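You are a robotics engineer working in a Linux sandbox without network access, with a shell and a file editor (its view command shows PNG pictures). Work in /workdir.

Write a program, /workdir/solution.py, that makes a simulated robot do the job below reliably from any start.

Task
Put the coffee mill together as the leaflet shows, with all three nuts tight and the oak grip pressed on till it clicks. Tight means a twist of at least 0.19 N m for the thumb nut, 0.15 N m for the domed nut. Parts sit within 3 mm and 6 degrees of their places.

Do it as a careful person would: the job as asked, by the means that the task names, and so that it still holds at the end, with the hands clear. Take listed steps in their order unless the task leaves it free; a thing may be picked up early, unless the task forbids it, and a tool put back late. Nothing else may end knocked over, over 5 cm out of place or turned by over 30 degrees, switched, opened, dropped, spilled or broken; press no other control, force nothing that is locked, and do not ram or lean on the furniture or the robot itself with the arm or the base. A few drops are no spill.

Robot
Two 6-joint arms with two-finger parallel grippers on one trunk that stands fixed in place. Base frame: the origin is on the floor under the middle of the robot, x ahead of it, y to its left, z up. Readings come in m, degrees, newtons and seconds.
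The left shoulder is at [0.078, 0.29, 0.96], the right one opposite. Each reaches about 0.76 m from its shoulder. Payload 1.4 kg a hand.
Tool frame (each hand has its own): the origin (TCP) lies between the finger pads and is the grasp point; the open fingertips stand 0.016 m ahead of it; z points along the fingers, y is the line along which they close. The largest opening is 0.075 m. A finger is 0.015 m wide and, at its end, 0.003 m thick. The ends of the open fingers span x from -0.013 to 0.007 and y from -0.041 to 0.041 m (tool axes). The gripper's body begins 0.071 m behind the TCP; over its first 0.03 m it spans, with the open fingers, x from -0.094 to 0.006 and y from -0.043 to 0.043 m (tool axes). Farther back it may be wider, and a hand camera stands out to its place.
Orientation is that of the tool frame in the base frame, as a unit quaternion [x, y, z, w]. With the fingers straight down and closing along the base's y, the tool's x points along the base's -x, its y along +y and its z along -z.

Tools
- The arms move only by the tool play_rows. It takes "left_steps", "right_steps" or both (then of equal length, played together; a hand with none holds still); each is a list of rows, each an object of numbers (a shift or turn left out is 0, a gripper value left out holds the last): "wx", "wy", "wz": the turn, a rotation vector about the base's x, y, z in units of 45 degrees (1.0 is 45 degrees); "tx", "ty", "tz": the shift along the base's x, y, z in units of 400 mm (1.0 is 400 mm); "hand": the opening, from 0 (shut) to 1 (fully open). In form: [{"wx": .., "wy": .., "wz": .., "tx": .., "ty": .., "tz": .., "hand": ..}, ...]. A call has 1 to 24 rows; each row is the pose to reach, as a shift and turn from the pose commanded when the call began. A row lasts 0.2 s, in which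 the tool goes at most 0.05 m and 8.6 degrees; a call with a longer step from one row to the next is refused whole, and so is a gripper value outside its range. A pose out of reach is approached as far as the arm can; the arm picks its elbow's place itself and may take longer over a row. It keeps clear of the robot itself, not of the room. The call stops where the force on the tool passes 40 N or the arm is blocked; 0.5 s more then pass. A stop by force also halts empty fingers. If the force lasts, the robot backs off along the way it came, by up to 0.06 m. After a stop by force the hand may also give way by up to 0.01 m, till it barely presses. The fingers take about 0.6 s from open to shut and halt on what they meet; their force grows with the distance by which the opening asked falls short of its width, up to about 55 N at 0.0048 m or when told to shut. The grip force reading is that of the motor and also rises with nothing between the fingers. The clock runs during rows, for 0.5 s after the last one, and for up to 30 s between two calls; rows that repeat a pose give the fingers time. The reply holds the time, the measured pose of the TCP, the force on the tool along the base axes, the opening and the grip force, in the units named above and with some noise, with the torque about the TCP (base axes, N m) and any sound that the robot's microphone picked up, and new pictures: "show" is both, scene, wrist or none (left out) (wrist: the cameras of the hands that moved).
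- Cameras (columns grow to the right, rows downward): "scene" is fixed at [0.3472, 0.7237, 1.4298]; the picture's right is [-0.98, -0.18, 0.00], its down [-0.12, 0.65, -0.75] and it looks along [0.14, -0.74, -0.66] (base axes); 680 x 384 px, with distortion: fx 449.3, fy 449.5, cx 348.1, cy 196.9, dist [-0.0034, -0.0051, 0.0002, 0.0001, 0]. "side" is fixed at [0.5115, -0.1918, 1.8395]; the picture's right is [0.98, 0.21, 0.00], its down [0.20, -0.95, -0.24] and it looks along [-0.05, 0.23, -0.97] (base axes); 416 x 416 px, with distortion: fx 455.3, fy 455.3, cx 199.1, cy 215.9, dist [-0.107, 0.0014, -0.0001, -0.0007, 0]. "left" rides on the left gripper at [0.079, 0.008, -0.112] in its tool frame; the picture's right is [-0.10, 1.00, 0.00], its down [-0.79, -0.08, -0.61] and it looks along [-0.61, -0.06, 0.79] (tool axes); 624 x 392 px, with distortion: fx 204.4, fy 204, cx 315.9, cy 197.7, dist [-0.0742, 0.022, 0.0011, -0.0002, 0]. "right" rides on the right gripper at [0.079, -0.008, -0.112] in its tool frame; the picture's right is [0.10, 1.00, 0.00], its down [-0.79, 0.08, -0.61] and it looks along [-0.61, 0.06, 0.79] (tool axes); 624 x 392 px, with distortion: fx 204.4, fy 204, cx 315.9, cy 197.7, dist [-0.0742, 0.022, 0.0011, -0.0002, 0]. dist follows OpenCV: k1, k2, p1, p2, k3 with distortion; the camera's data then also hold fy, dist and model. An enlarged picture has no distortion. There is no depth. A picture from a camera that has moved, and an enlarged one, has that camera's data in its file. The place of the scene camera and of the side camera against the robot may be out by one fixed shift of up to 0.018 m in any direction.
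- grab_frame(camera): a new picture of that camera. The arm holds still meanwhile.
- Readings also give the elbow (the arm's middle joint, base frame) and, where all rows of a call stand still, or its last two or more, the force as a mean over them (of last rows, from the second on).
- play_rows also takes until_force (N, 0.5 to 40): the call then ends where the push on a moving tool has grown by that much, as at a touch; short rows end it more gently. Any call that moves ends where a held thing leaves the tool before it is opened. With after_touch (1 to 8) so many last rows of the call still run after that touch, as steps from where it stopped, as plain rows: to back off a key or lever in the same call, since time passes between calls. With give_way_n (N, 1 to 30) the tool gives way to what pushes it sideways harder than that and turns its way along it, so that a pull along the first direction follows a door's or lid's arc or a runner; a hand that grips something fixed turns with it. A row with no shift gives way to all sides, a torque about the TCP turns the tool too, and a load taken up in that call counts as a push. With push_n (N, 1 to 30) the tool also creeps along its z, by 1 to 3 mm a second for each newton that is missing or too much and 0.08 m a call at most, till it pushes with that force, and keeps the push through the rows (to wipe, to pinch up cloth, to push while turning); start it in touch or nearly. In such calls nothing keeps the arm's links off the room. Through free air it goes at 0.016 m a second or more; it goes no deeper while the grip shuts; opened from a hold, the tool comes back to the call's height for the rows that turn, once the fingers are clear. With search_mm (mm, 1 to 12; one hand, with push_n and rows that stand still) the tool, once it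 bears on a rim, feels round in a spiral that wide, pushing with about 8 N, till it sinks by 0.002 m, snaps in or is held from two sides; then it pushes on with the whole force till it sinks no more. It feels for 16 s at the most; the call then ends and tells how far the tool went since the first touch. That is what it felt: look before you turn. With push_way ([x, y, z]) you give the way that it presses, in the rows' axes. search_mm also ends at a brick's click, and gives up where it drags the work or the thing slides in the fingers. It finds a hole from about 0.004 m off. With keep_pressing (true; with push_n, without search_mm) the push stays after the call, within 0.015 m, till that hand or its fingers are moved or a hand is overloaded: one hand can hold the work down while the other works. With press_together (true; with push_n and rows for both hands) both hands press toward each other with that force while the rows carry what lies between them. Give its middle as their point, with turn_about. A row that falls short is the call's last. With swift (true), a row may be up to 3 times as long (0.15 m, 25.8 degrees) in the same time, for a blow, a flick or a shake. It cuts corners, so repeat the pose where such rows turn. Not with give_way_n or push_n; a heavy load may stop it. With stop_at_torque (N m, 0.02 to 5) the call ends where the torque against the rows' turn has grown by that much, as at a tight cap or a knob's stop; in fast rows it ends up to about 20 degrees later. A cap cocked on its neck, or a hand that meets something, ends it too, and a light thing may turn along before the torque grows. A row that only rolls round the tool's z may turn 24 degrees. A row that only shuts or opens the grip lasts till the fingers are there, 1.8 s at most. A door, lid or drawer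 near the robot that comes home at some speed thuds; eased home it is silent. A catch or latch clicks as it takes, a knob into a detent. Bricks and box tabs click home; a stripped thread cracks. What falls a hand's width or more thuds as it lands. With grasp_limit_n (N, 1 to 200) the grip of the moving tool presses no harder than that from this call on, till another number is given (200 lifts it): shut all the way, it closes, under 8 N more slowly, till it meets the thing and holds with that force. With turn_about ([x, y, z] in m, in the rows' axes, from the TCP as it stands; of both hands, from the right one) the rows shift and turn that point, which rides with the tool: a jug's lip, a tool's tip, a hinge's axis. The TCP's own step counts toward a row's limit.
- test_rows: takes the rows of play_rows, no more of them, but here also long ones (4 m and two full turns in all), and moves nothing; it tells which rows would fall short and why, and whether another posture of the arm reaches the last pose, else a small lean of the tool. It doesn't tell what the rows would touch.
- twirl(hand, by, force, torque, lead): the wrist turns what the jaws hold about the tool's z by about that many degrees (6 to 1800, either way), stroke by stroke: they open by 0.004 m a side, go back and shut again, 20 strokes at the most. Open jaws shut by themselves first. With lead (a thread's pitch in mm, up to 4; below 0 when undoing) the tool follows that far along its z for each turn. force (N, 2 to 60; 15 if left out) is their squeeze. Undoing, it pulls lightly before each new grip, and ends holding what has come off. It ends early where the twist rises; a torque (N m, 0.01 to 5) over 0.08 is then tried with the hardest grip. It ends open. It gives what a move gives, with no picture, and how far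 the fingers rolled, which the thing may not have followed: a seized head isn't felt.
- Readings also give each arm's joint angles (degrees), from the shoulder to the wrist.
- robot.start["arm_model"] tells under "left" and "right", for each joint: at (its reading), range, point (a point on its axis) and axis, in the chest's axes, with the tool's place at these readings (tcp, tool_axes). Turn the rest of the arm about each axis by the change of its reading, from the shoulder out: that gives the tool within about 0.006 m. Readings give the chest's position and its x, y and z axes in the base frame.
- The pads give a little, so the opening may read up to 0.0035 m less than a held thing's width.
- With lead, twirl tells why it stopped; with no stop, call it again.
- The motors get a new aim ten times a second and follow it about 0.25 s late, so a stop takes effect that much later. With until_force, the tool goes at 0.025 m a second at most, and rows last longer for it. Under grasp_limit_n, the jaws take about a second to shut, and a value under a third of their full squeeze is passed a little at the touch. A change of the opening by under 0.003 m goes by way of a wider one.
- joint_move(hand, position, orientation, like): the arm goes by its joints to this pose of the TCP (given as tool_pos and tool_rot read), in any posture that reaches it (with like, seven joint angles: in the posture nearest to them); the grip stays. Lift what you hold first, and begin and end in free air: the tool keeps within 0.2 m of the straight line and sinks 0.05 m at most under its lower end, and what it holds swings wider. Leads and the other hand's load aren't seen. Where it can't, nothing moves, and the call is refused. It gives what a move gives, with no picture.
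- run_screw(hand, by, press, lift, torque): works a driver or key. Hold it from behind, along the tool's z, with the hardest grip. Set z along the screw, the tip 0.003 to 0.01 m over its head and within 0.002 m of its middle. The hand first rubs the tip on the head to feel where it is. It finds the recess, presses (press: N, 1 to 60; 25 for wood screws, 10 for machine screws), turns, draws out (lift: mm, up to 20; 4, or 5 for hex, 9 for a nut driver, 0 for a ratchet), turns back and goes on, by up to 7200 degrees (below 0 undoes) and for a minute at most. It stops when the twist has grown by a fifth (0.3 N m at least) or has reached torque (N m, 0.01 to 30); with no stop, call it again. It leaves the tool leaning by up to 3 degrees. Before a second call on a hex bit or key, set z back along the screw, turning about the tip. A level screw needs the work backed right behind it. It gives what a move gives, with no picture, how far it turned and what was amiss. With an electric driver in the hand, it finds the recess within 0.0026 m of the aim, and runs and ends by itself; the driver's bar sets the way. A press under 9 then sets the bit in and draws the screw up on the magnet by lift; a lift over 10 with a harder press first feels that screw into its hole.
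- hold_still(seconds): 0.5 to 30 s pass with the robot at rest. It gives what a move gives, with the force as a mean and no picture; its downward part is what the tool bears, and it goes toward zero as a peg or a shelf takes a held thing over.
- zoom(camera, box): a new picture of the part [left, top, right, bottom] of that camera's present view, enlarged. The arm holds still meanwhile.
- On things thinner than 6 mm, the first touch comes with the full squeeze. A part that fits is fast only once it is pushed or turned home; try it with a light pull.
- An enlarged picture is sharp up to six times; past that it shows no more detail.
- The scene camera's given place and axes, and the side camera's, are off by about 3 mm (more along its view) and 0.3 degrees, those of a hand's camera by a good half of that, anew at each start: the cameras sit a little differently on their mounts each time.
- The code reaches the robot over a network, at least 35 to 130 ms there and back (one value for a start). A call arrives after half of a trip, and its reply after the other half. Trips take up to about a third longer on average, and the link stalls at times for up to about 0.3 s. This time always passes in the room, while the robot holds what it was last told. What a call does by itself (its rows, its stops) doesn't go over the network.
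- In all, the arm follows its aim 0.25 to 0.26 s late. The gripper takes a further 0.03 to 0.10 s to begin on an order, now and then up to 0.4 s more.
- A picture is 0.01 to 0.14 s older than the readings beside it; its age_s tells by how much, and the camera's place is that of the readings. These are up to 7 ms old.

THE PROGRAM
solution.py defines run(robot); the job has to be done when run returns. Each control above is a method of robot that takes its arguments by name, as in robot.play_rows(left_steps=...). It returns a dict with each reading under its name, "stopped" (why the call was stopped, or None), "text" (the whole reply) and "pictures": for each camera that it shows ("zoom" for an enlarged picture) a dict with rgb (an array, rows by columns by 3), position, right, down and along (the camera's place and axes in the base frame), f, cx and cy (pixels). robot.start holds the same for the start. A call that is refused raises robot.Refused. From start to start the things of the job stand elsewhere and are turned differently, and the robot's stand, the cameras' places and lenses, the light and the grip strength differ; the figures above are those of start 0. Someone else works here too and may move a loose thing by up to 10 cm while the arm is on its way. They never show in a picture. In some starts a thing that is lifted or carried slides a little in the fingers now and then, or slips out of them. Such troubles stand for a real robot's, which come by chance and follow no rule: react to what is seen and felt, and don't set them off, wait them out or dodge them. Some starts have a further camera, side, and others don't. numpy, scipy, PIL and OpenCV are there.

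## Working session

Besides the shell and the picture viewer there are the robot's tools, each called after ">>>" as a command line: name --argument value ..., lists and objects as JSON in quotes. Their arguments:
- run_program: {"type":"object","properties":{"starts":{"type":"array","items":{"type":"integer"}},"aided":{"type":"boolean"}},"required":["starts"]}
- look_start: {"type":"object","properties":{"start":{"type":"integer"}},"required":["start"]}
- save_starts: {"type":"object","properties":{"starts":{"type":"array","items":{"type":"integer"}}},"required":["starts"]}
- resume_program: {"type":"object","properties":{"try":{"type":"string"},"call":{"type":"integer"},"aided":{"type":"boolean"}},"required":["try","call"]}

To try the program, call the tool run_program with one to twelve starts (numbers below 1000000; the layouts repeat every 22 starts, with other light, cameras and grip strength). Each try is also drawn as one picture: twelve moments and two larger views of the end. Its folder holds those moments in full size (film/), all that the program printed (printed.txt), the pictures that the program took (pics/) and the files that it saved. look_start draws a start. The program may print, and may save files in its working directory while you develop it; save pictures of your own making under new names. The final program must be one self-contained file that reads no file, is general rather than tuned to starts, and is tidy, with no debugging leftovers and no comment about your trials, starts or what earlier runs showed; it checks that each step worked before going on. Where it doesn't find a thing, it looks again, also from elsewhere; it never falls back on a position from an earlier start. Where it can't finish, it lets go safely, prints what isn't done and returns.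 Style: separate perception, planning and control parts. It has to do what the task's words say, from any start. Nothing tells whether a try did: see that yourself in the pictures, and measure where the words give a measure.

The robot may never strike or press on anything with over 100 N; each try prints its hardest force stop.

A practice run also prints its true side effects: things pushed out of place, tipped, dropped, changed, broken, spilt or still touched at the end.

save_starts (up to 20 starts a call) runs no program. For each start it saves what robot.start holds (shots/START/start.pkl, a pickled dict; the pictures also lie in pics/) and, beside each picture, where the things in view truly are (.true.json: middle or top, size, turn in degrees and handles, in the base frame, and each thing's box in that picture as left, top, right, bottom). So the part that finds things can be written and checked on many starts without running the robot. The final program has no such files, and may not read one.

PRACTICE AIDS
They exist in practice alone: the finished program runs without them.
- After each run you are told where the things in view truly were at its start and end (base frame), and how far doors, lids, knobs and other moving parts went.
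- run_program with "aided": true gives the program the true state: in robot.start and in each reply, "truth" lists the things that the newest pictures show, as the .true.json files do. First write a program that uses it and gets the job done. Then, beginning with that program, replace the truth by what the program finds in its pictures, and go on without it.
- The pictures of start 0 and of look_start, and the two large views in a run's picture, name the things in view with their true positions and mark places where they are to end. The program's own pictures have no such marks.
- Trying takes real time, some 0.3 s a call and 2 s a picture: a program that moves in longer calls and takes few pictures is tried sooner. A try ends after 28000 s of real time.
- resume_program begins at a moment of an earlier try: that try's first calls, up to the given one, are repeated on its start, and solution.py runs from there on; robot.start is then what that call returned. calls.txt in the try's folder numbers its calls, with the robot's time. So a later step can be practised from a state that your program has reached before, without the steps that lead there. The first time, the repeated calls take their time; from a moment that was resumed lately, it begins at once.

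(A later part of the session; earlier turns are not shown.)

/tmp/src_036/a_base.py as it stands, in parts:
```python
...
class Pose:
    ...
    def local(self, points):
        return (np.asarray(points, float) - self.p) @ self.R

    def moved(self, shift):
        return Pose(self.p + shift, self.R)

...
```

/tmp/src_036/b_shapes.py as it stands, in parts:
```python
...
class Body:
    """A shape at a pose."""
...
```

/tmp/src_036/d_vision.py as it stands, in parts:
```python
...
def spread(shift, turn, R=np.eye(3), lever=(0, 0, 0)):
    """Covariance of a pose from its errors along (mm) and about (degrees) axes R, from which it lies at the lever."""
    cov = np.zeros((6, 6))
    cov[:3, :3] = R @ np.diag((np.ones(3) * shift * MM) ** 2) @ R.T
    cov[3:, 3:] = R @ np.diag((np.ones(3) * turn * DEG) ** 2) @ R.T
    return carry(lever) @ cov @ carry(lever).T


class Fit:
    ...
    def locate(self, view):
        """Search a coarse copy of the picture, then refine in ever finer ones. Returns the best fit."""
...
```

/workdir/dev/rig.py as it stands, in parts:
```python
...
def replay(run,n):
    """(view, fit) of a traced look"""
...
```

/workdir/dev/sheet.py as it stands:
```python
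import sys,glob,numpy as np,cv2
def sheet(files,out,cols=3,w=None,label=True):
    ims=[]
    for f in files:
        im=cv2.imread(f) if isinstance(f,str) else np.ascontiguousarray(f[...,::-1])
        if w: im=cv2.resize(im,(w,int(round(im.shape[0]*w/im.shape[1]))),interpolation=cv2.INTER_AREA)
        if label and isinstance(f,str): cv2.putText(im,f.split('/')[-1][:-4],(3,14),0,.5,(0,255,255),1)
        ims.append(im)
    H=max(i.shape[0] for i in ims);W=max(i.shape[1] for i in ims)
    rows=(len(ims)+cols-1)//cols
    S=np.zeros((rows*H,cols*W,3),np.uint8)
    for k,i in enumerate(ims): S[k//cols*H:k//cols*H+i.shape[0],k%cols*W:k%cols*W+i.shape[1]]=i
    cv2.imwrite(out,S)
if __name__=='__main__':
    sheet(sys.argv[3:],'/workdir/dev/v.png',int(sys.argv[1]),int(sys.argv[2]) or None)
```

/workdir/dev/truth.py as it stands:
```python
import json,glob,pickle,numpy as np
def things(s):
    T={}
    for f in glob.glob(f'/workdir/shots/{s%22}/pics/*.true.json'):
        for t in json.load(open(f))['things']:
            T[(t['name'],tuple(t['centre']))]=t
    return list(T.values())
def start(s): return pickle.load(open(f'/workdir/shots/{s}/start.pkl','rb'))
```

```bash
cd /workdir; cat src/f_detect.py
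```

```text
from e_calib import *


# ======================================================================================
# Perception: the table and what stands on it
# ======================================================================================

class Grid:
    """Square cells over a part of the table: rows run along x, columns along y."""

    def __init__(self, low, high, cell):
        self.low, self.high, self.cell = np.array(low, float), np.array(high, float), cell
        self.shape = tuple(np.ceil((np.array(high) - low) / cell).astype(int))

    def index(self, points):
        cells = np.rint((points[..., :2] - self.low) / self.cell).astype(int)
        return np.clip(cells[..., 0], 0, self.shape[0] - 1), np.clip(cells[..., 1], 0, self.shape[1] - 1)

    def place(self, row, column):
        return self.low + self.cell * np.stack([row, column], -1)

    def paint(self, image, points, value):
        """Raise the image to the value over the convex hull of the points."""
        cells = np.stack(self.index(points), -1)
        (a, b), (c, d) = cells.min(0), cells.max(0) + 1
        mask = np.zeros((c - a, d - b), np.uint8)
        cv2.fillConvexPoly(mask, cv2.convexHull((cells - [a, b])[:, ::-1].astype(np.int32)), 1)
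        np.maximum(image[a:c, b:d], value, out=image[a:c, b:d], where=mask > 0)

    def rectify(self, view, image, height):
        """An image of the view as it lies on the level plane at that height; zero outside of it."""
        K = np.array([[view.f, 0, view.centre[0]], [0, view.f, view.centre[1]], [0, 0, 1]])
        H = K @ view.pose.R.T @ np.c_[[0, self.cell, 0], [self.cell, 0, 0], [*self.low, height] - view.pose.p]
        flat = cv2.warpPerspective(image, H, self.shape[::-1], flags=cv2.INTER_LINEAR | cv2.WARP_INVERSE_MAP)
        rows, columns = np.ogrid[:self.shape[0], :self.shape[1]]
        flat[H[2, 0] * columns + H[2, 1] * rows + H[2, 2] < 0.05] = 0
        return flat


FLOOR = Grid((0.0, -0.7), (1.0, 0.8), 2 * MM)
BENCH = Grid((0.1, -0.62), (0.88, 0.62), 1.5 * MM)


def disc(radius):
    return cv2.getStructuringElement(cv2.MORPH_ELLIPSE, (2 * radius + 1,) * 2)


def tint(rgb):
    """Colour without brightness, and brightness, as logarithms."""
    r, g, b = np.moveaxis(np.log(np.asarray(rgb, np.float32) + 6), -1, 0)
    return np.stack([r - g, b - g, g], -1)


class Layers:
    """The mean of the edges that many views show, as they lie on level planes over a grid.

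    An edge stays sharp only on the plane at its own height."""

    HEIGHTS = np.r_[0:60:4, LID] * MM

    def __init__(self, views, grid):
        self.grid = grid
        sums = np.zeros((len(self.HEIGHTS), *grid.shape, 3), np.float32)
        for view in views:
            self.add(view, sums)
        self.fields = {1: [layer[..., :2] / (layer[..., 2:] + 0.05) for layer in sums]}

    def add(self, view, sums):
        grid, eye, drop = self.grid, view.pose.p[:2], view.pose.p[2] - TABLE
        rays = view.rays(view.size * np.array([*product((0, 0.5, 1), repeat=2)]))
        shown = eye + drop * rays[:, :2] / np.maximum(-rays[:, 2:], 0.5)
        low, high = np.maximum(shown.min(0), grid.low - 0.1), np.minimum(shown.max(0), grid.high + 0.1)
        if (high - low).min() < 0.03:
            return
        own = Grid(low, high, grid.cell)
        free = cv2.erode(own.rectify(view, free_mask(view), TABLE), disc(2), borderValue=0) == 255
        sharp = view.f * drop / (((own.place(*np.indices(own.shape)) - eye) ** 2).sum(-1) + drop ** 2)
        weight = (free * np.minimum(sharp / 700, 1) ** 2).astype(np.float32)[..., None]
        edges = np.dstack([edge_field(own.rectify(view, view.rgb, TABLE)) * weight, weight])
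        for layer, height in zip(sums, self.HEIGHTS):
            k = drop / (drop - height)
            (a, c), (b, d) = grid.index(eye + (np.array([low, high]) - eye) / k)
            row, column = (eye + k * (grid.place(a, b) - eye) - low) / grid.cell
            if a < c and b < d:
                layer[a:c, b:d] += cv2.warpAffine(edges, np.array([[k, 0, column], [0, k, row]]), (d - b, c - a),
                                                  flags=cv2.INTER_LINEAR | cv2.WARP_INVERSE_MAP)

    def coarse(self, k):
        if k not in self.fields:
            self.fields[k] = [cv2.GaussianBlur(field, (0, 0), 0.45 * k)[::k, ::k].copy() for field in self.fields[1]]
        return self.fields[k]

    def level_edges(self, body):
        """A body's level edges as seen from all round, and the plane that each lies on."""
        found = []
        for a in np.arange(7) * 2 * np.pi / 7:
            eye = 0.17 * heading(a) + 0.3 * UP
            rows = body.contour(eye)
            found.append(rows[(np.abs(rows[:, 5]) < 0.3) & ~body.shape.hides(body.pose.local(rows[:, :3]), body.pose.local(eye))])
        rows = np.concatenate(found)
        apart = np.abs(rows[:, 2:3] - self.HEIGHTS)
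        near = apart.min(1) < 4 * MM
        return rows[near], apart.argmin(1)[near]

    def matches(self, body, turns, count):
        """The likeliest poses of a body, which is given at the origin and looks the same in so many turns."""
        rows, planes = self.level_edges(body)
        radius = np.linalg.norm(rows[:, :2], axis=1).max()
        k = 1 + int(radius / 0.04) * (turns < Kind.ROUND)
        cell, fields = k * self.grid.cell, self.coarse(k)
        half = int(radius / cell) + 2
        steps = 1 if turns == Kind.ROUND else int(2 * np.pi / turns * radius / cell / 2) + 1
        best, yaws = np.zeros((2, *fields[0].shape[:2]), np.float32)
        for yaw in np.arange(steps) / steps * 2 * np.pi / turns:
            pixels = (rows[:, :3] @ rot_z(yaw).T)[:, 1::-1] / cell + half
            twice = 2 * (np.arctan2(rows[:, 4], rows[:, 3]) + yaw)
            values = np.c_[np.cos(twice), -np.sin(twice)] * rows[:, 6:] / rows[:, 6].sum()
            score = sum(cv2.matchTemplate(fields[i], splat(pixels[planes == i], values[planes == i], (2 * half,) * 2), cv2.TM_CCORR)
                        for i in np.unique(planes) if rows[planes == i, 6].sum() > 0.04 * rows[:, 6].sum())
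            score = np.pad(score, half)
            yaws[score > best] = yaw
            np.maximum(best, score, out=best)
        peaks = np.argwhere((best == cv2.dilate(best, disc(5))) & (best > 0))
        peaks = peaks[np.argsort(-best[tuple(peaks.T)])[:count]]
        return [upright([*self.grid.place(k * row, k * column), TABLE], yaws[row, column]) @ body.pose for row, column in peaks]


def best_views(views, body, others, count):
    """The views that show a body largest and least hidden, each from another place."""
    points = body.pose(body.shape.skin[::len(body.shape.skin) // 20 + 1])
    sizes = [view.scale(body.centre) * view.inside(view.project(points), 2).mean() ** 2 for view in views]
    worth = [(sizes[i] * views[i].sees(points, others).mean() ** 2, views[i]) for i in np.argsort(sizes)[-4 * count:] if sizes[i]]
    chosen = []
    for size, view in sorted(worth, key=lambda pair: -pair[0]):
        if size > 200 and all(norm(view.pose.p - other.pose.p) > 0.01 for other in chosen):
            chosen.append(view)
    return chosen[:count]


def off_colour(points, colour, views, bodies):
    """By how many usual errors the colour at some points differs from a tint. Hidden points tell nothing."""
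    tints = []
    for view in views:
        x, y = np.rint(view.project(points[view.sees(points, bodies)])).astype(int).T
        tints.append(tint(view.rgb[y, x]))
    tints = np.concatenate(tints)
    usual = np.array([0.055, 0.05, 0.22]) + abs(colour[1]) * np.array([0.08, 0.15, 0])
    return norm((np.median(tints, axis=0) - colour) / usual) if len(tints) > 8 else 2.5


def overlap(thing, other):
    """Whether two things would fill much of the same room."""
    small, large = sorted((thing, other), key=lambda thing: thing.shape.radius)
    points = large.pose.local(small.pose(small.shape.skin))
    corners = large.shape.corners
    return ((points > corners.min(0) + 2 * MM) & (points < corners.max(0) - 2 * MM)).all(1).mean() > 0.3


class Finder:
    """Finds parts in a set of views: the layers suggest places, the views themselves judge them.

    The doubt (mm) is that of the table's height as the views see it. Parts are expected on its top."""

    def __init__(self, views, grid, doubt, top):
        self.views, self.layers, self.doubt, self.top = views, Layers(views, grid), doubt, top

    def guesses(self, kind, known):
        standing, *fallen = kind.rests
        if kind is SPINDLE:
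            poses = [rack.pose @ hole for rack in known if rack.kind is RACK for hole in RACK_HOLES]
        else:
            poses = self.layers.matches(Body(kind.shape, standing), Kind.ROUND if kind is RING else kind.turns, 3 if kind is BOX else 12)
        if kind.shape.radius < 0.025:
            poses += self.layers.matches(Body(kind.shape, standing.moved(0.012 * UP)), kind.turns, 5)
        for rest in fallen:
            poses += self.layers.matches(Body(kind.shape, rest), 1, 5)
        return poses

    def judge(self, thing, known):
        """Fit a thing to the views, also in the turns that are easily mistaken. Returns how well it is borne out."""
        kind, shape = thing.kind, thing.shape
        if any(overlap(thing, other) for other in known):
            return 0.0
        near = [CHEST] + [other for other in known if norm(other.centre - thing.centre) < 0.25]
        views = best_views(self.views, thing, near, 10 if kind is BOX else 4)

        def colour_cost(pose):
            bodies = [Body(shape, pose), *near]
            cost = off_colour(pose(shape.skin[::len(shape.skin) // 150 + 1]), COLOURS[kind], views, bodies) ** 2
            return 0.015 * (cost + (off_colour(pose(FRONTS[kind]), BRASS, views, bodies) ** 2 if kind in FRONTS else 0))

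        def rated(pose):
            fit = Fit([Body(shape, pose)], spread([3, 3, self.doubt], [1.5, 1.5, 4]), near).refine(views, 5, 3)
            return fit.merit - colour_cost(fit.pose), fit.pose

        if not views or colour_cost(thing.pose) > 0.5 + 0.5 * (kind in FRONTS):
            return 0.0
        merit, thing.pose = rated(thing.pose)
        if merit > 0.4 or kind in FRONTS:
            middle = Pose(shape.centre * (kind is CRANK))
            turns = {BOX: (0, 90, 180, 270), RING: range(0, 180, 12), CRANK: (0, 180)}.get(kind, ())
            merit, thing.pose = max([(merit, thing.pose)] + [
                rated(thing.pose @ middle @ upright((0, 0, 0), a * DEG) @ middle.inv()) for a in turns], key=lambda pair: pair[0])
        if kind is SPINDLE and thing.pose.tilt < 20 * DEG:
            return merit + 0.2
        around = np.array([thing.centre + (shape.radius + 0.012) * heading(a) for a in np.arange(0, 360, 15) * DEG])
        return merit - 0.4 * max(0.0, 0.7 - self.top[FLOOR.index(around)].mean())

    def find(self, kinds, known):
        """A thing for each entry of the kinds, as far as they are found. They compete for their places."""
        things = [Thing(kind, pose) for kind in dict.fromkeys(kinds) for pose in self.guesses(kind, known)]
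        for thing in things:
            thing.merit = self.judge(thing, known)
        self.all = things
        things = [thing for thing in things if thing.merit > (0.3 if thing.shape.radius > 0.04 else 0.5)]
        places, worth, claims = [], np.zeros((len(kinds), len(things))), {}
        for thing in sorted(things, key=lambda thing: -thing.merit):
            place = next((k for k, first in enumerate(places) if overlap(thing, first)), len(places))
            if place == len(places):
                places.append(thing)
            for slot, kind in enumerate(kinds):
                if kind is thing.kind and not worth[slot, place]:
                    worth[slot, place], claims[slot, place] = thing.merit, thing
        return [claims[pair] for pair in zip(*linear_sum_assignment(-worth ** 2)) if pair in claims]

    def find_all(self, kinds, known=()):
        """The same, from the large kinds to the small ones, which then know what hides them."""
        found = []
        for group in ((BOX,), (DRAWER, RACK, HOPPER), (BRIDGE, CRANK, SPINDLE), (RING, WHEEL, GRIP, NUT, COLLAR, DOME, SPRING, SPACER)):
            found += self.find([kind for kind in kinds if kind in group], [*known, *found])
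        return found


def table_top(views, things):
    """The cells of the floor grid on which the table's bare top shows, or a known thing stands."""
    seen, bare = np.zeros((2, *FLOOR.shape), np.float32)
    among = np.zeros(FLOOR.shape, np.uint8)
    FLOOR.paint(among, np.array([thing.pose.p for thing in things]), 1)
    for view in views:
        hidden = (FLOOR.rectify(view, free_mask(view), TABLE) < 255).astype(np.uint8)
        for thing in things:
            rays = thing.pose(thing.shape.corners) - view.pose.p
            FLOOR.paint(hidden, view.pose.p + rays * (TABLE - view.pose.p[2]) / rays[:, 2:], 1)
        free = cv2.dilate(hidden, disc(2)) == 0
        if among[free].sum() > 2000:
            colour = tint(FLOOR.rectify(view, cv2.blur(view.rgb, (3, 3)), TABLE))
            seen += free
            bare += free & (np.abs(colour - np.median(colour[free & (among > 0)], axis=0)) < [0.11, 0.11, 0.7]).all(-1)
    top = ((bare > 0.45 * seen) | (among > seen)).astype(np.uint8)
    for thing in things:
        FLOOR.paint(top, thing.pose(thing.shape.corners), 1)
    return cv2.morphologyEx(cv2.morphologyEx(top, cv2.MORPH_CLOSE, disc(5)), cv2.MORPH_OPEN, disc(8)) > 0


def strange_heights(spots, things):
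    """The heights of the chest, and of whatever else the spots show above the table."""
    heights = np.full(FLOOR.shape, TABLE, np.float32)
    spots = spots[(spots[:, 2] > TABLE + 0.015) & (spots[:, 0] > 0.3) & (spots[:, :2] < [0.99, 0.79]).all(1)]
    for thing in things:
        corners, local = thing.shape.corners, thing.pose.local(spots)
        spots = spots[((local < corners.min(0) - 0.02) | (local > corners.max(0) + 0.02)).any(1)]
    for spot in spots:
        near = spots[np.linalg.norm(spots - spot, axis=1) < 0.04]
        if len(near) > 2:
            FLOOR.paint(heights, near, np.median(near[:, 2]))
    heights = cv2.dilate(heights, disc(4))
    FLOOR.paint(heights, CHEST.shape.corners, CHEST.shape.corners[:, 2].max())
    return heights


class Scene:
    """What is known of the table: its things, and which of them have their seats in the mill so far."""

    def __init__(self, things, top, strange):
        self.things, self.top, self.strange = [], top, strange
        self.seated = {}
        self.adopt(things)
        self.box = self.first(BOX)

    @property
    def mill(self):
        return [self.box, *self.seated.values()]

    def first(self, kind):
        return next(thing for thing in self.things if thing.kind is kind)

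    def loose(self, kind=None):
        mill = self.mill
        return [thing for thing in self.things if thing not in mill and kind in (None, thing.kind)]

    def without(self, *things):
        return [thing for thing in self.things if thing not in things]

    def forget(self, thing):
        self.things = self.without(thing)
        self.seated = {seat: part for seat, part in self.seated.items() if part is not thing}

    def missing(self):
        """A kind for each part whose place is not known."""
        return [kind for kind in KINDS for _ in range(kind.count - sum(thing.kind is kind for thing in self.things))]

    def adopt(self, found):
        """Take in things that were found; of too many of a kind, the least sure ones go."""
        for thing in found:
            thing.pose = self.resting(thing)
        ranked = sorted(self.things + found, key=lambda thing: -thing.merit)
        self.things = [thing for kind in KINDS for thing in [other for other in ranked if other.kind is kind][:kind.count]]

    @staticmethod
    def resting(thing):
        """The pose of a thing at rest, on the table or on what it was seen to stand on."""
        lowest = thing.pose(thing.shape.corners)[:, 2].min()
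        if thing.kind is SPINDLE and thing.pose.tilt < 20 * DEG:
            return thing.kind.settled(thing.pose, TABLE + RACK_HOLES[0].p[2])
        return thing.kind.settled(thing.pose, lowest if lowest > TABLE + 7 * MM else TABLE)

    def move_mill(self, pose):
        change = pose @ self.box.pose.inv()
        for thing in self.mill:
            thing.pose = pose if thing is self.box else change @ thing.pose
```

```bash
cd /workdir; cat src/d_vision.py; cat src/b_shapes.py
```

```text
from c_parts import *


# ======================================================================================
# Perception: pictures and the fitting of shapes to them
# ======================================================================================

def camera_pose(picture):
    u, _, vt = np.linalg.svd(np.column_stack([picture["right"], picture["down"], picture["along"]]))
    return Pose(picture["position"], u @ vt)


class View:
    """A picture without distortion, the pose of its camera, and the bodies that ride with it."""

    def __init__(self, rgb, f, centre, pose, riders=()):
        self.rgb, self.f, self.centre, self.pose, self.riders = rgb, f, np.array(centre), pose, riders
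        self.size = np.array(rgb.shape[1::-1])

    @classmethod
    def of(cls, picture, pose, riders=()):
        rgb, f, cx, cy = np.ascontiguousarray(picture["rgb"]), picture["f"], picture["cx"], picture["cy"]
        if np.any(picture.get("dist", 0)):
            K = np.array([[f, 0, cx], [0, picture.get("fy", f), cy], [0, 0, 1]])
            maps = cv2.initUndistortRectifyMap(K, np.array(picture["dist"], float), None,
                                               np.array([[f, 0, cx], [0, f, cy], [0, 0, 1]]), rgb.shape[1::-1], cv2.CV_32FC1)
            rgb = cv2.remap(rgb, *maps, cv2.INTER_CUBIC, borderMode=cv2.BORDER_REPLICATE)
        return cls(rgb, f, (cx, cy), pose, riders)

    def move_to(self, pose):
        change = pose @ self.pose.inv()
        self.pose, self.riders = pose, [Body(body.shape, change @ body.pose) for body in self.riders]

    def shrunk(self, k):
        if k == 1:
            return self
        w, h = self.size // k
        rgb = cv2.resize(self.rgb[:h * k, :w * k], (w, h), interpolation=cv2.INTER_AREA)
        return View(rgb, self.f / k, (self.centre + 0.5) / k - 0.5, self.pose, self.riders)

    def project(self, points):
        c = self.pose.local(points)
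        return c[..., :2] / np.maximum(c[..., 2:], 1e-3) * self.f + self.centre

    def rays(self, pixels):
        c = (np.asarray(pixels, float) - self.centre) / self.f
        return unit(np.concatenate([c, np.ones_like(c[..., :1])], -1)) @ self.pose.R.T

    def inside(self, pixels, margin=0):
        return ((pixels >= margin) & (pixels <= self.size - 1 - margin)).all(-1)

    def scale(self, point):
        """Pixels for a metre at that point."""
        return self.f / max(self.pose.local(point)[2], 0.02)

    def flow(self, points):
        """How the pixels move as the points do."""
        c = self.pose.local(points)
        depth = np.maximum(c[:, 2], 1e-3)[:, None, None]
        return self.f / depth * (self.pose.R.T[:2] - c[:, :2, None] / depth * self.pose.R.T[2])

    def sees(self, points, bodies):
        seen = self.inside(self.project(points), 2)
        for body in [*self.riders, *bodies]:
            if seen.any():
                seen[seen] = ~body.shape.hides(body.pose.local(points[seen]), body.pose.local(self.pose.p))
        return seen

    def sample(self, pixels):
        pixels = pixels.astype(np.float32)
        return cv2.remap(self.rgb.astype(np.float32), pixels[..., 0], pixels[..., 1], cv2.INTER_CUBIC,
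                         borderMode=cv2.BORDER_REPLICATE)

    @cached_property
    def field(self):
        return edge_field(self.rgb)


def edge_field(rgb):
    """The strength of the edges, levelled off, times the cosine and sine of twice their direction."""
    image = cv2.GaussianBlur(rgb.astype(np.float32), (0, 0), 0.7)
    gx, gy = cv2.Sobel(image, -1, 1, 0, scale=1 / 8), cv2.Sobel(image, -1, 0, 1, scale=1 / 8)
    add = np.ones((1, 3), np.float32)
    c, s = cv2.transform(gx * gx - gy * gy, add), cv2.transform(2 * gx * gy, add)
    return np.dstack([c, s]) / (cv2.magnitude(c, s) + 60)[..., None]


def splat(pixels, values, size):
    """An image with the values spread at the pixels."""
    image = np.zeros((size[1] + 1, size[0] + 1, values.shape[1]), np.float32)
    low = np.floor(pixels).astype(int)
    for step in ((0, 0), (0, 1), (1, 0), (1, 1)):
        share = np.prod(1 - np.abs(pixels - low - step), axis=1)
        np.add.at(image, (low[:, 1] + step[1], low[:, 0] + step[0]), values * share[:, None])
    return image


class Outline:
    """The edge points of some bodies that a view shows."""

    def __init__(self, bodies, view, others=()):
        rows = np.concatenate([body.contour(view.pose.p) for body in bodies])
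        rows = rows[view.sees(rows[:, :3], [*bodies, *others])]
        self.points, self.pixels, self.flow = rows[:, :3], view.project(rows[:, :3]), view.flow(rows[:, :3])
        along = np.einsum("nij,nj->ni", self.flow, rows[:, 3:6])
        length = np.linalg.norm(along, axis=1) / np.maximum(np.linalg.norm(self.flow, axis=(1, 2)), 1e-9)
        self.weight = rows[:, 6] * np.clip(2 * length, 0, 1)
        self.tangent = unit(along)
        self.normal = self.tangent[:, ::-1] * [1, -1]

    def template(self):
        x, y = self.normal.T
        return np.c_[x * x - y * y, 2 * x * y] * (self.weight / self.weight.sum())[:, None]

    def jacobian(self, pivot):
        """How far each point moves across its edge with a shift, and a turn about the pivot."""
        across = np.einsum("ni,nij->nj", self.normal, self.flow)
        return np.c_[across, np.cross(self.points - pivot, across)]

    def peaks(self, view, reach):
        """Places and strengths of the edges that the picture shows across each point."""
        steps = np.arange(-reach - 1, reach + 1.1, 0.5)
        across = self.pixels[:, None] + steps[:, None] * self.normal[:, None]
        strips = view.sample(np.concatenate([across + k * self.tangent[:, None] for k in (-1.2, 0, 1.2)], 1))
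        profile = strips.reshape(len(across), 3, len(steps), 3).mean(1)
        rise = np.linalg.norm(profile[:, 2:] - profile[:, :-2], axis=2)
        before, here, after = rise[:, :-2], rise[:, 1:-1], rise[:, 2:]
        peak = (here >= before) & (here > after)
        place = steps[2:-2] + 0.25 * (after - before) / np.maximum(2 * here - before - after, 1e-6)
        return np.where(peak, place, 1e3), np.where(peak, here ** 2 / (here ** 2 + 8.0 ** 2), 0)


def spread(shift, turn, R=np.eye(3), lever=(0, 0, 0)):
    """Covariance of a pose from its errors along (mm) and about (degrees) axes R, from which it lies at the lever."""
    cov = np.zeros((6, 6))
    cov[:3, :3] = R @ np.diag((np.ones(3) * shift * MM) ** 2) @ R.T
    cov[3:, 3:] = R @ np.diag((np.ones(3) * turn * DEG) ** 2) @ R.T
    return carry(lever) @ cov @ carry(lever).T


class Fit:
    """The pose of a group of bodies, drawn from a first guess towards the edges in pictures.

    The quality is the share of the expected edges that were met."""

    def __init__(self, bodies, cov, others=()):
        self.guess = self.pose = bodies[0].pose
        self.members = [(body.shape, self.pose.inv() @ body.pose) for body in bodies]
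        self.prior, self.cov, self.others = cov, cov, others
        self.quality = self.shown = 0.0

    @property
    def bodies(self):
        return [Body(shape, self.pose @ pose) for shape, pose in self.members]

    def slide(self, view):
        """Shift the outline over the picture to where it matches best."""
        outline = Outline(self.bodies, view, self.others)
        if outline.weight.sum() < 3:
            return self
        flow = view.flow(outline.points.mean(0)[None])[0]
        cov = flow @ self.prior[:3, :3] @ flow.T
        reach = int(3 * np.sqrt(np.linalg.eigvalsh(cov)[-1])) + 2
        low = np.floor(outline.pixels.min(0)).astype(int)
        size = np.ceil(outline.pixels.max(0)).astype(int) - low + 1
        field = cv2.copyMakeBorder(view.field, reach, reach + 2, reach, reach + 2, cv2.BORDER_CONSTANT)
        field = field[low[1]:low[1] + size[1] + 1 + 2 * reach, low[0]:low[0] + size[0] + 1 + 2 * reach]
        score = cv2.matchTemplate(field, splat(outline.pixels - low, outline.template(), size), cv2.TM_CCORR)
        shifts = np.dstack(np.meshgrid(*[np.arange(-reach, reach + 1)] * 2))
        score = score - 0.008 * np.einsum("yxi,ij,yxj->yx", shifts, np.linalg.inv(cov + np.eye(2)), shifts)
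        best = shifts[np.unravel_index(score.argmax(), score.shape)]
        self.pose = self.pose.moved(self.prior[:3, :3] @ flow.T @ np.linalg.solve(cov, best))
        return self

    def refine(self, views, reach=4, rounds=2):
        stiffness = np.linalg.inv(self.prior)
        for slack in np.geomspace(reach / 2, 0.9, rounds):
            outlines = [(Outline(self.bodies, view, self.others), view) for view in views]
            outlines = [(o, view) for o, view in outlines if o.weight.sum() > 2]
            if not outlines:
                self.quality = self.shown = 0.0
                return self
            J = np.concatenate([o.jacobian(self.pose.p) for o, _ in outlines])
            weight = np.concatenate([o.weight for o, _ in outlines])
            place, strength = (np.concatenate(x) for x in zip(*[o.peaks(view, reach) for o, view in outlines]))
            trust = weight / weight.sum() * min(weight.sum(), 40) / 0.3 ** 2
            gone, step, rows = self.guess.step_to(self.pose), np.zeros(6), np.arange(len(J))
            for width in np.geomspace(slack, max(slack / 2, 0.7), 5):
                pull = strength / (1 + ((place - (J @ step)[:, None]) / width) ** 2) ** 2
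                chosen = pull.argmax(1)
                w = trust * pull[rows, chosen]
                H = J.T * w @ J + stiffness
                step = np.linalg.solve(H, J.T @ (w * place[rows, chosen]) - stiffness @ gone)
            met = (strength * np.exp(-0.5 * (place - (J @ step)[:, None]) ** 2)).max(1)
            self.pose, self.cov = self.pose.nudged(step), np.linalg.inv(H)
            self.quality, self.shown = float(met @ weight / weight.sum()), float(weight.sum())
        return self

    @property
    def merit(self):
        gone = self.guess.step_to(self.pose)
        return self.quality - 0.004 * gone @ np.linalg.solve(self.prior, gone)

    def starts(self, scale):
        """Turns away from the guess that the prior allows and that would lead to other edges."""
        radius = self.bodies[0].shape.radius
        sizes, axes = np.linalg.eigh(self.prior[3:, 3:])
        steps = [np.zeros(6)]
        for size, axis in zip(np.sqrt(sizes), axes.T):
            count = min(int(size * radius * scale / 1.5), 4)
            steps += [self.prior[:, 3:] @ axis / size * 2 * k / max(count, 1.3) for k in range(-count, count + 1) if k]
        return steps

    def locate(self, view):
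        """Search a coarse copy of the picture, then refine in ever finer ones. Returns the best fit."""
        first = self.bodies[0]
        k = int(np.clip(first.shape.radius * view.scale(first.centre) / 35, 1, 4))
        levels = [view.shrunk(level) for level in sorted({k, max(k // 2, 1), 1}, reverse=True)]
        fits = []
        for step in self.starts(levels[0].scale(first.centre)):
            fit = copy(self)
            fit.pose = self.pose.nudged(step)
            fit.slide(levels[0])
            for level in levels:
                fit.refine([level])
            fits.append(fit)
        return max(fits, key=lambda fit: fit.merit)
from a_base import *


# ======================================================================================
# Shapes
# ======================================================================================

class Shape:
    """A rigid thing in its own frame, built in mm from turned and flat-sided solids.

    Its edges carry a weight that tells how surely they show in a picture."""

    def __init__(self):
        self.bands = np.zeros((0, 7))
        self.edges = np.zeros((0, 7))
        self.brows = np.zeros((0, 14))
        self.hulls = []
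        self.solids = []
        self.limbs = []

    def circle(self, r, z, weight=1.0, at=(0, 0), slopes=(), outline=0.0):
        """An edge; with the slopes (dr, dz) on both its sides, it has another weight where it is an outline."""
        a = np.linspace(0, 2 * np.pi, int(max(16, 3 * r)), endpoint=False)
        points = np.c_[at[0] + r * np.cos(a), at[1] + r * np.sin(a), np.full(len(a), z)] * MM
        edge = np.c_[points, -np.sin(a), np.cos(a), 0 * a, np.full(len(a), weight)]
        if outline > weight:
            normals = [np.c_[dz * np.cos(a), dz * np.sin(a), 0 * a - dr] for dr, dz in slopes]
            self.brows = np.r_[self.brows, np.c_[edge, np.hstack(normals), 0 * a + outline]]
        else:
            self.edges = np.r_[self.edges, edge]
        return self

    def line(self, corners, weight=1.0, step=3.0):
        corners = np.array(corners, float)
        for a, b in zip(corners, corners[1:]):
            n = int(max(3, norm(b - a) / step))
            points = (a + np.outer((np.arange(n) + 0.5) / n, b - a)) * MM
            self.edges = np.r_[self.edges, np.c_[points, np.tile([*unit(b - a), weight], (n, 1))]]
        return self

    def frame(self, x, y, z, weight=1.0, step=3.0):
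        return self.line([(x[i], y[j], z) for i, j in ((0, 0), (1, 0), (1, 1), (0, 1), (0, 0))], weight, step)

    def turned(self, profile, at=(0, 0), outline=0.5):
        """A solid of revolution: (r, z, edge weight) from the bottom, up the outside and back in."""
        for (r0, z0, _), (r1, z1, _) in zip(profile, profile[1:]):
            band = np.array([*at, r0, z0, r1, z1 + 0.01 * (z1 == z0)]) * MM
            self.bands = np.r_[self.bands, [[*band, outline * (z1 - z0 > 1.5)]]]
        for i, (r, z, weight) in enumerate(profile):
            if 0 < i < len(profile) - 1 and profile[i - 1][1] < z <= profile[i + 1][1] and r > 4:
                self.circle(r, z, weight, at, np.diff(np.array(profile[i - 1:i + 2])[:, :2], axis=0), outline)
            elif weight:
                self.circle(r, z, weight, at)
        a = np.linspace(0, 2 * np.pi, 24, endpoint=False)
        self.solids.append(MM * np.concatenate(
            [np.c_[at[0] + r * np.cos(a), at[1] + r * np.sin(a), 0 * a + z] for r, z, _ in profile]))
        return self

    def hull(self, corners):
        corners = np.array(corners, float) * MM
        self.hulls.append(np.unique(np.round(ConvexHull(corners).equations, 7), axis=0))
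        self.solids.append(corners)
        return self

    def block(self, x, y, z, top=0.0, sides=0.0, bottom=0.0):
        self.hull([(a, b, c) for a in x for b in y for c in z])
        for height, weight in ((z[1], top), (z[0], bottom)):
            if weight:
                self.frame(x, y, height, weight)
        if sides:
            for a in x:
                for b in y:
                    self.line([(a, b, z[0]), (a, b, z[1])], sides)
        return self

    def attach(self, shape, pose):
        self.limbs.append((shape, pose))
        self.solids += [pose(solid) for solid in shape.solids]
        return self

    @cached_property
    def corners(self):
        return np.concatenate(self.solids)

    @cached_property
    def centre(self):
        return (self.corners.min(0) + self.corners.max(0)) / 2

    @cached_property
    def radius(self):
        return float(np.linalg.norm(self.corners - self.centre, axis=1).max())

    @cached_property
    def skin(self):
        """Points over the surface of the solids, a few millimetres apart."""
        points = []
        for solid in self.solids:
            for a, b, c in solid[ConvexHull(solid).simplices]:
                n = int(max(norm(b - a), norm(c - a), norm(c - b)) / (3 * MM)) + 1
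                i, j = np.triu_indices(n + 1)
                points.append(a + np.outer(i / n, b - a) + np.outer((n - j) / n, c - a))
        points = np.concatenate(points)
        kept = np.unique(np.floor(points / (5 * MM)).astype(int), axis=0, return_index=True)[1]
        return np.concatenate([points[kept]] + [s[ConvexHull(s).vertices] for s in self.solids if len(s) < 20])

    def contour(self, eye):
        """The edges, with the outlines that the turned solids show to an eye."""
        sight = eye - self.brows[:, :3]
        grazed = (sight * self.brows[:, 7:10]).sum(1) * (sight * self.brows[:, 10:13]).sum(1) < 0
        brows = np.c_[self.brows[:, :6], np.where(grazed, self.brows[:, 13], self.brows[:, 6])]
        found = [self.edges, brows[brows[:, 6] > 0]]
        found += [Body(shape, pose).contour(eye) for shape, pose in self.limbs]
        for x, y, r0, z0, r1, z1, weight in self.bands[self.bands[:, 6] > 0]:
            away = np.hypot(eye[0] - x, eye[1] - y)
            cos = (r0 + (r1 - r0) / (z1 - z0) * (eye[2] - z0)) / max(away, 1e-6)
            if abs(cos) > 0.95:
                continue
            n = int(max(2, (z1 - z0) / (2.5 * MM)))
            for side in (-1, 1):
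                out = heading(np.arctan2(eye[1] - y, eye[0] - x) + side * np.arccos(cos))
                a, b = [x, y, z0] + r0 * out, [x, y, z1] + r1 * out
                points = a + np.outer((np.arange(n) + 0.5) / n, b - a)
                found.append(np.c_[points, np.tile([*unit(b - a), weight], (n, 1))])
        return np.concatenate(found)

    def hides(self, points, eye):
        """Which of the points lie behind this shape, seen from the eye."""
        rays = unit(eye - points)
        gap = self.centre - points
        along = np.maximum((gap * rays).sum(1), 0)
        near = np.flatnonzero(np.linalg.norm(gap - along[:, None] * rays, axis=1) < self.radius)
        hidden = np.zeros(len(points), bool)
        if not len(near):
            return hidden
        o, d = points[near], rays[near]
        for shape, pose in self.limbs:
            hidden[near] |= shape.hides(pose.local(o), pose.local(eye))
        far = np.linalg.norm(eye - o, axis=1)
        for planes in self.hulls:
            rate = d @ planes[:, :3].T
            t = -(o @ planes[:, :3].T + planes[:, 3] + 0.1 * MM) / np.where(np.abs(rate) < 1e-9, 1e-9, rate)
            enter = np.where(rate < 0, t, 0).max(1)
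            leave = np.where(rate >= 0, t, far[:, None]).min(1)
            hidden[near] |= (enter < leave) & (leave > 0.5 * MM)
        if len(self.bands):
            x, y, r0, z0, r1, z1, _ = self.bands.T
            slope = (r1 - r0) / (z1 - z0)
            ox, oy, r = o[:, :1] - x, o[:, 1:2] - y, r0 + slope * (o[:, 2:] - z0)
            rise = slope * d[:, 2:]
            A = (d[:, :2] ** 2).sum(1)[:, None] - rise ** 2 + 1e-12
            B = ox * d[:, :1] + oy * d[:, 1:2] - r * rise
            square = B ** 2 - A * (ox ** 2 + oy ** 2 - r ** 2)
            for sign in (-1, 1):
                t = (-B + sign * np.sqrt(np.maximum(square, 0))) / A
                s = (o[:, 2:] + t * d[:, 2:] - z0) / (z1 - z0)
                hidden[near] |= ((square > 0) & (s >= 0) & (s <= 1) & (t > 0.7 * MM) & (t < far[:, None])).any(1)
        return hidden


class Body:
    """A shape at a pose."""

    def __init__(self, shape, pose):
        self.shape, self.pose = shape, pose

    @property
    def centre(self):
        return self.pose(self.shape.centre)

    def contour(self, eye):
        edges = self.shape.contour(self.pose.local(eye))
        return np.c_[self.pose(edges[:, :3]), edges[:, 3:6] @ self.pose.R.T, edges[:, 6]]


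def finger(sign):
    corners = [(-7, 0, 17), (5.5, 0, 17), (-7, 3, 17), (5.5, 3, 17), (7.5, 0, 0), (7.5, 0, -70), (7.5, 25, -70),
               (7.5, 25, -45), (-94, 0, -62), (-94, 0, -70), (-94, 20, -70)]
    return Shape().hull(np.array(corners) * [1, sign, 1])


FINGERS = {sign: finger(sign) for sign in (-1, 1)}
PALM = (Shape().block((-95, 8), (-46, 46), (-90, -66)).block((-95, -70), (-20, 20), (-120, -90))
        .turned([(0, -200, 0), (30, -200, 0), (30, -90, 0), (0, -90, 0)], at=(-44, 0)))
CAMERA = Shape().block((68, 104), (-22, 22), (-140, -104)).block((-16, 68), (-12, 12), (-140, -118))
CHEST = Body(Shape().block((0, 166), (-430, 430), (793, 862)), Pose())


def gripper(tool, opening):
    return [Body(PALM, tool)] + [Body(shape, tool @ Pose([0, sign * opening / 2, 0])) for sign, shape in FINGERS.items()]
```

```bash
cd /workdir; cat dev/tm.py dev/e1.py dev/lg.sh; grep -h "drawer\|knob" runs/036_start*/log.txt | grep "SEATED\|TROUBLE" | head -40
```

```text
"""sheet of trace pictures from several runs: tm.py cols width 036_start31:428,421 ..."""
import sys,glob;sys.path.insert(0,'/workdir/dev')
from sheet import sheet
fs=[]
for a in sys.argv[3:]:
    r,sel=a.split(':');d=glob.glob(f'/workdir/runs/{r}')[0]
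    for n in sel.split(','):
        last=n.endswith('l');g=sorted(glob.glob(f'{d}/t/{int(n.rstrip("l")):04d}_*.jpg'),key=__import__('os').path.getmtime);fs+=g[-1:] if last else g
sheet(fs,'/workdir/dev/v.png',int(sys.argv[1]),int(sys.argv[2]),False)
from rig import *
from load import *
builtins.log=lambda *a:None
def truths(n):
    B=true_bodies(truth.things(n));s=[b for b in B if b.kind is SPINDLE][0]
    return B+[Thing(RACK,upright([*s.pose.p[:2],TABLE],s.pose.yaw)@Pose([.05,0,0]))]
def report(F,found,kinds,B):
    for k in dict.fromkeys(kinds):
        T=[b for b in B if b.kind is k];d=lambda t:min(norm(t.centre-b.centre) for b in T)
        mine=[t for t in found if t.kind is k];rest=sorted([t for t in F.all if t.kind is k and d(t)>.012 and not any(overlap(t,o) for o in found if o.kind is not k)],key=lambda t:-t.merit)[:1]
        ok=len(mine)==len(T) and all(d(t)<.009 for t in mine)
        if k in(BOX,DRAWER,CRANK,BRIDGE,RING,RACK) and mine: dy=wrap(mine[0].pose.yaw-T[0].pose.yaw,2*np.pi/k.turns)/DEG;ok&=abs(dy)<6
        else: dy=0
        f=lambda t:'m%.2f d%.1f z%.1f'%(t.merit,d(t)/MM,(t.pose.p[2]-TABLE)/MM)
        if not ok or V or (rest and rest[0].merit>min(t.merit for t in mine)-.15) or min(t.merit for t in mine)<.45:
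            print('  ','ok ' if ok else 'BAD',k.name,' | '.join(map(f,mine)),'dy%.0f'%dy,'|| rival',*[f(t)+str(t.centre[:2]) for t in rest],'' if ok else ['true']+[f(t) for t in F.all if t.kind is k and d(t)<.012])
V='-v' in sys.argv
G=Grid((.1,-.62),(.88,.62),1.5*MM)
if __name__=='__main__':
  for n in [int(a) for a in sys.argv[1:] if a!='-v']:
    A=unpickle(f'/workdir/cache/L{n}.pkl');B=truths(n);views=[v for _,_,vs in A.shots for v in vs]
    t0=t1=t2=time.process_time();print('==',n,n%22);F=Finder(views,G,1.5,table_top(A.views,[b for b in B if b.kind in(BOX,DRAWER,HOPPER,BRIDGE,CRANK,WHEEL,COLLAR,NUT)]));known=[]
    for kinds in ([BOX],[DRAWER,RACK,HOPPER],[BRIDGE,CRANK,SPINDLE],[RING,WHEEL,GRIP,NUT,NUT,COLLAR,DOME,SPRING,SPACER,SPACER]):
        f=F.find(kinds,known);report(F,f,kinds,B);known+=f
    print('   cpu %.1f %.1f %.1f'%(t1-t0,t2-t1,time.process_time()-t2),len(known))
#!/bin/bash
# lg.sh run from [to]
awk -v a=$2 -v b=${3:-99999} '$1+0>=a && $1+0<=b' /workdir/runs/$1*/log.txt | grep -v "travel\|lift\|^ \|^$${4:+\|$4}" | sed 's/  */ /g; s/\[ /[/g; s/ \]/]/g; s/\. / /g; s/\.\]/]/g; s/-0 /0 /g' | cut -c1-130
193 TROUBLE the drawer does not enter the box 
266 TROUBLE the drawer has moved 
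337   SEATED drawer [-0.04 -3.76 -0.88 -1.16  0.03  0.05]
344   SEATED drawer [-0.7  -5.37 -0.8  -0.4  -1.15 -0.21]
344 TROUBLE the drawer is not home 
178   SEATED drawer [-0.27 -2.12  0.08 -0.26  0.43 -0.04]
185   SEATED drawer [-0.11 -0.03 -0.27  0.54  0.19  0.18]
148   SEATED drawer [ 0.11 -1.02 -0.34 -0.26 -0.35 -0.05]
155   SEATED drawer [ 0.22 -2.39 -0.93  0.49 -0.94  0.5 ]
155 TROUBLE the drawer is not home 
162   SEATED drawer [ 0.09 -0.16 -1.08 -0.34 -1.08  1.01]
93 TROUBLE the drawer is not where it was 
421   SEATED drawer [-0.58 -0.91 -0.6  -1.23 -0.06  0.49]
428 TROUBLE the drawer is not where it was 
756 TROUBLE the drawer is nowhere to be seen 
922 TROUBLE the drawer is nowhere to be seen 
1088 TROUBLE the drawer is nowhere to be seen 
1254 TROUBLE the drawer is nowhere to be seen 
180   SEATED drawer [-1.27 -1.44 -0.91 -0.02 -0.11 -0.42]
187 TROUBLE the drawer is not where it was 
515 TROUBLE the drawer is nowhere to be seen 
681 TROUBLE the drawer is nowhere to be seen 
847 TROUBLE the drawer is nowhere to be seen 
1013 TROUBLE the drawer is nowhere to be seen 
224   SEATED drawer [-1.15 -0.58 -0.54 -0.65 -0.09 -0.29]
231   SEATED drawer [-0.19  0.25 -0.25 -0.5  -0.16 -0.08]
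```

```bash
cd /workdir; grep -n "SEATED drawer\|TROUBLE the drawer is not where" runs/036_start*/log.txt | cut -c1-120; python dev/tm.py 3 520 036_start31:427,428 036_start32:186,187 036_start34:231 036_start26:185
```

```text
runs/036_start23/log.txt:198:337   SEATED drawer [-0.04 -3.76 -0.88 -1.16  0.03  0.05]
runs/036_start23/log.txt:204:344   SEATED drawer [-0.7  -5.37 -0.8  -0.4  -1.15 -0.21]
runs/036_start26/log.txt:85:178   SEATED drawer [-0.27 -2.12  0.08 -0.26  0.43 -0.04]
runs/036_start26/log.txt:91:185   SEATED drawer [-0.11 -0.03 -0.27  0.54  0.19  0.18]
runs/036_start29/log.txt:54:148   SEATED drawer [ 0.11 -1.02 -0.34 -0.26 -0.35 -0.05]
runs/036_start29/log.txt:60:155   SEATED drawer [ 0.22 -2.39 -0.93  0.49 -0.94  0.5 ]
runs/036_start29/log.txt:68:162   SEATED drawer [ 0.09 -0.16 -1.08 -0.34 -1.08  1.01]
runs/036_start31/log.txt:14:93 TROUBLE the drawer is not where it was 
runs/036_start31/log.txt:199:421   SEATED drawer [-0.58 -0.91 -0.6  -1.23 -0.06  0.49]
runs/036_start31/log.txt:205:428 TROUBLE the drawer is not where it was 
runs/036_start32/log.txt:84:180   SEATED drawer [-1.27 -1.44 -0.91 -0.02 -0.11 -0.42]
runs/036_start32/log.txt:90:187 TROUBLE the drawer is not where it was 
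runs/036_start33/log.txt:120:224   SEATED drawer [-1.15 -0.58 -0.54 -0.65 -0.09 -0.29]
runs/036_start33/log.txt:126:231   SEATED drawer [-0.19  0.25 -0.25 -0.5  -0.16 -0.08]
```

View /workdir/dev/v.png

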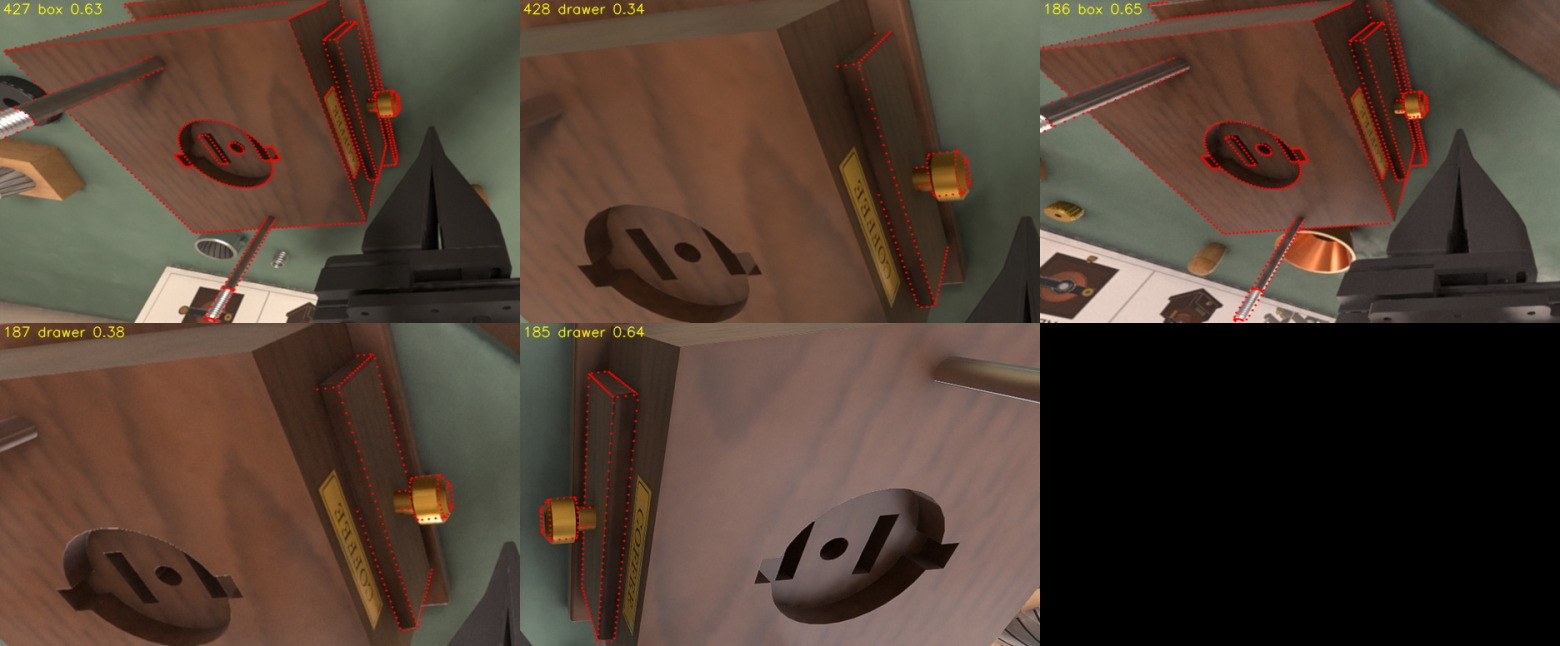

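```bash
cd /workdir; cat > dev/k1.py <<'E'
from rig import *
for run,n in [('036_start31',428),('036_start31',421),('036_start32',187),('036_start32',180),('036_start26',185),('036_start26',178),('036_start23',337),('036_start23',344),('036_start29',148),('036_start29',155),('036_start29',162),('036_start33',231)]:
    view,fit=replay(run,n)[-1]
    box=[b for b in fit.others if b.shape is BOX.shape][0]
    home=box.pose@SEATS[0].pose
    out=[]
    for shape in (DRAWER.shape,KNOB):
        r=[]
        for off in (0,-4,-10,-16):
            f=Fit([Body(shape,home.moved(box.pose.R[:,1]*off*MM))],spread([.7,6,.7],.3,box.pose.R),fit.others).locate(view)
            r.append('%.1f/%.2f'%(home.local(f.pose.p)[1]/MM,f.quality))
        out.append(' '.join(r))
    print(run[-2:],n,' || '.join(out))
E
dev/py k1.py
```

```text
31 428 -1.0/0.34 -1.3/0.31 -1.1/0.32 -1.0/0.32 || -1.2/0.40 -0.7/0.35 -0.7/0.35 -0.8/0.35
31 421 6.7/0.33 6.7/0.33 -23.0/0.34 -30.3/0.46 || -6.8/0.35 -6.8/0.35 -6.8/0.37 -8.5/0.29
32 187 -0.2/0.35 0.7/0.39 0.9/0.42 -0.1/0.41 || -0.9/0.42 -0.9/0.42 0.5/0.41 -0.3/0.37
32 180 6.2/0.22 6.2/0.22 -27.1/0.27 -27.1/0.27 || 0.0/0.24 0.0/0.24 0.0/0.23 0.0/0.24
26 185 -0.1/0.56 -0.1/0.57 0.0/0.46 -0.1/0.64 || 0.5/0.64 0.5/0.63 -1.3/0.49 -1.3/0.49
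26 178 6.9/0.32 -0.8/0.27 -0.9/0.27 -30.1/0.47 || -4.0/0.34 -4.0/0.35 -27.0/0.47 -27.4/0.42
23 337 9.8/0.05 9.8/0.05 0.9/0.05 -28.8/0.29 || -2.3/0.23 -1.7/0.21 -2.3/0.22 -17.5/0.33
23 344 -5.0/0.48 -5.1/0.49 -5.0/0.48 -5.0/0.48 || -5.2/0.57 -5.1/0.56 -5.2/0.57 -6.6/0.45
29 148 6.9/0.31 6.9/0.31 -23.4/0.38 -37.9/0.74 || -3.6/0.23 -3.6/0.23 -3.6/0.22 -16.3/0.34
29 155 -2.4/0.60 -2.4/0.59 -2.4/0.60 -2.5/0.58 || -1.6/0.52 -1.5/0.53 -1.7/0.50 -1.7/0.58
29 162 -0.6/0.51 -0.6/0.51 -0.7/0.51 -0.7/0.50 || -0.4/0.55 -0.3/0.51 -0.3/0.52 0.4/0.54
33 231 0.8/0.53 0.8/0.52 0.8/0.52 -0.8/0.42 || -1.1/0.39 -1.0/0.41 -1.0/0.41 0.7/0.49
```

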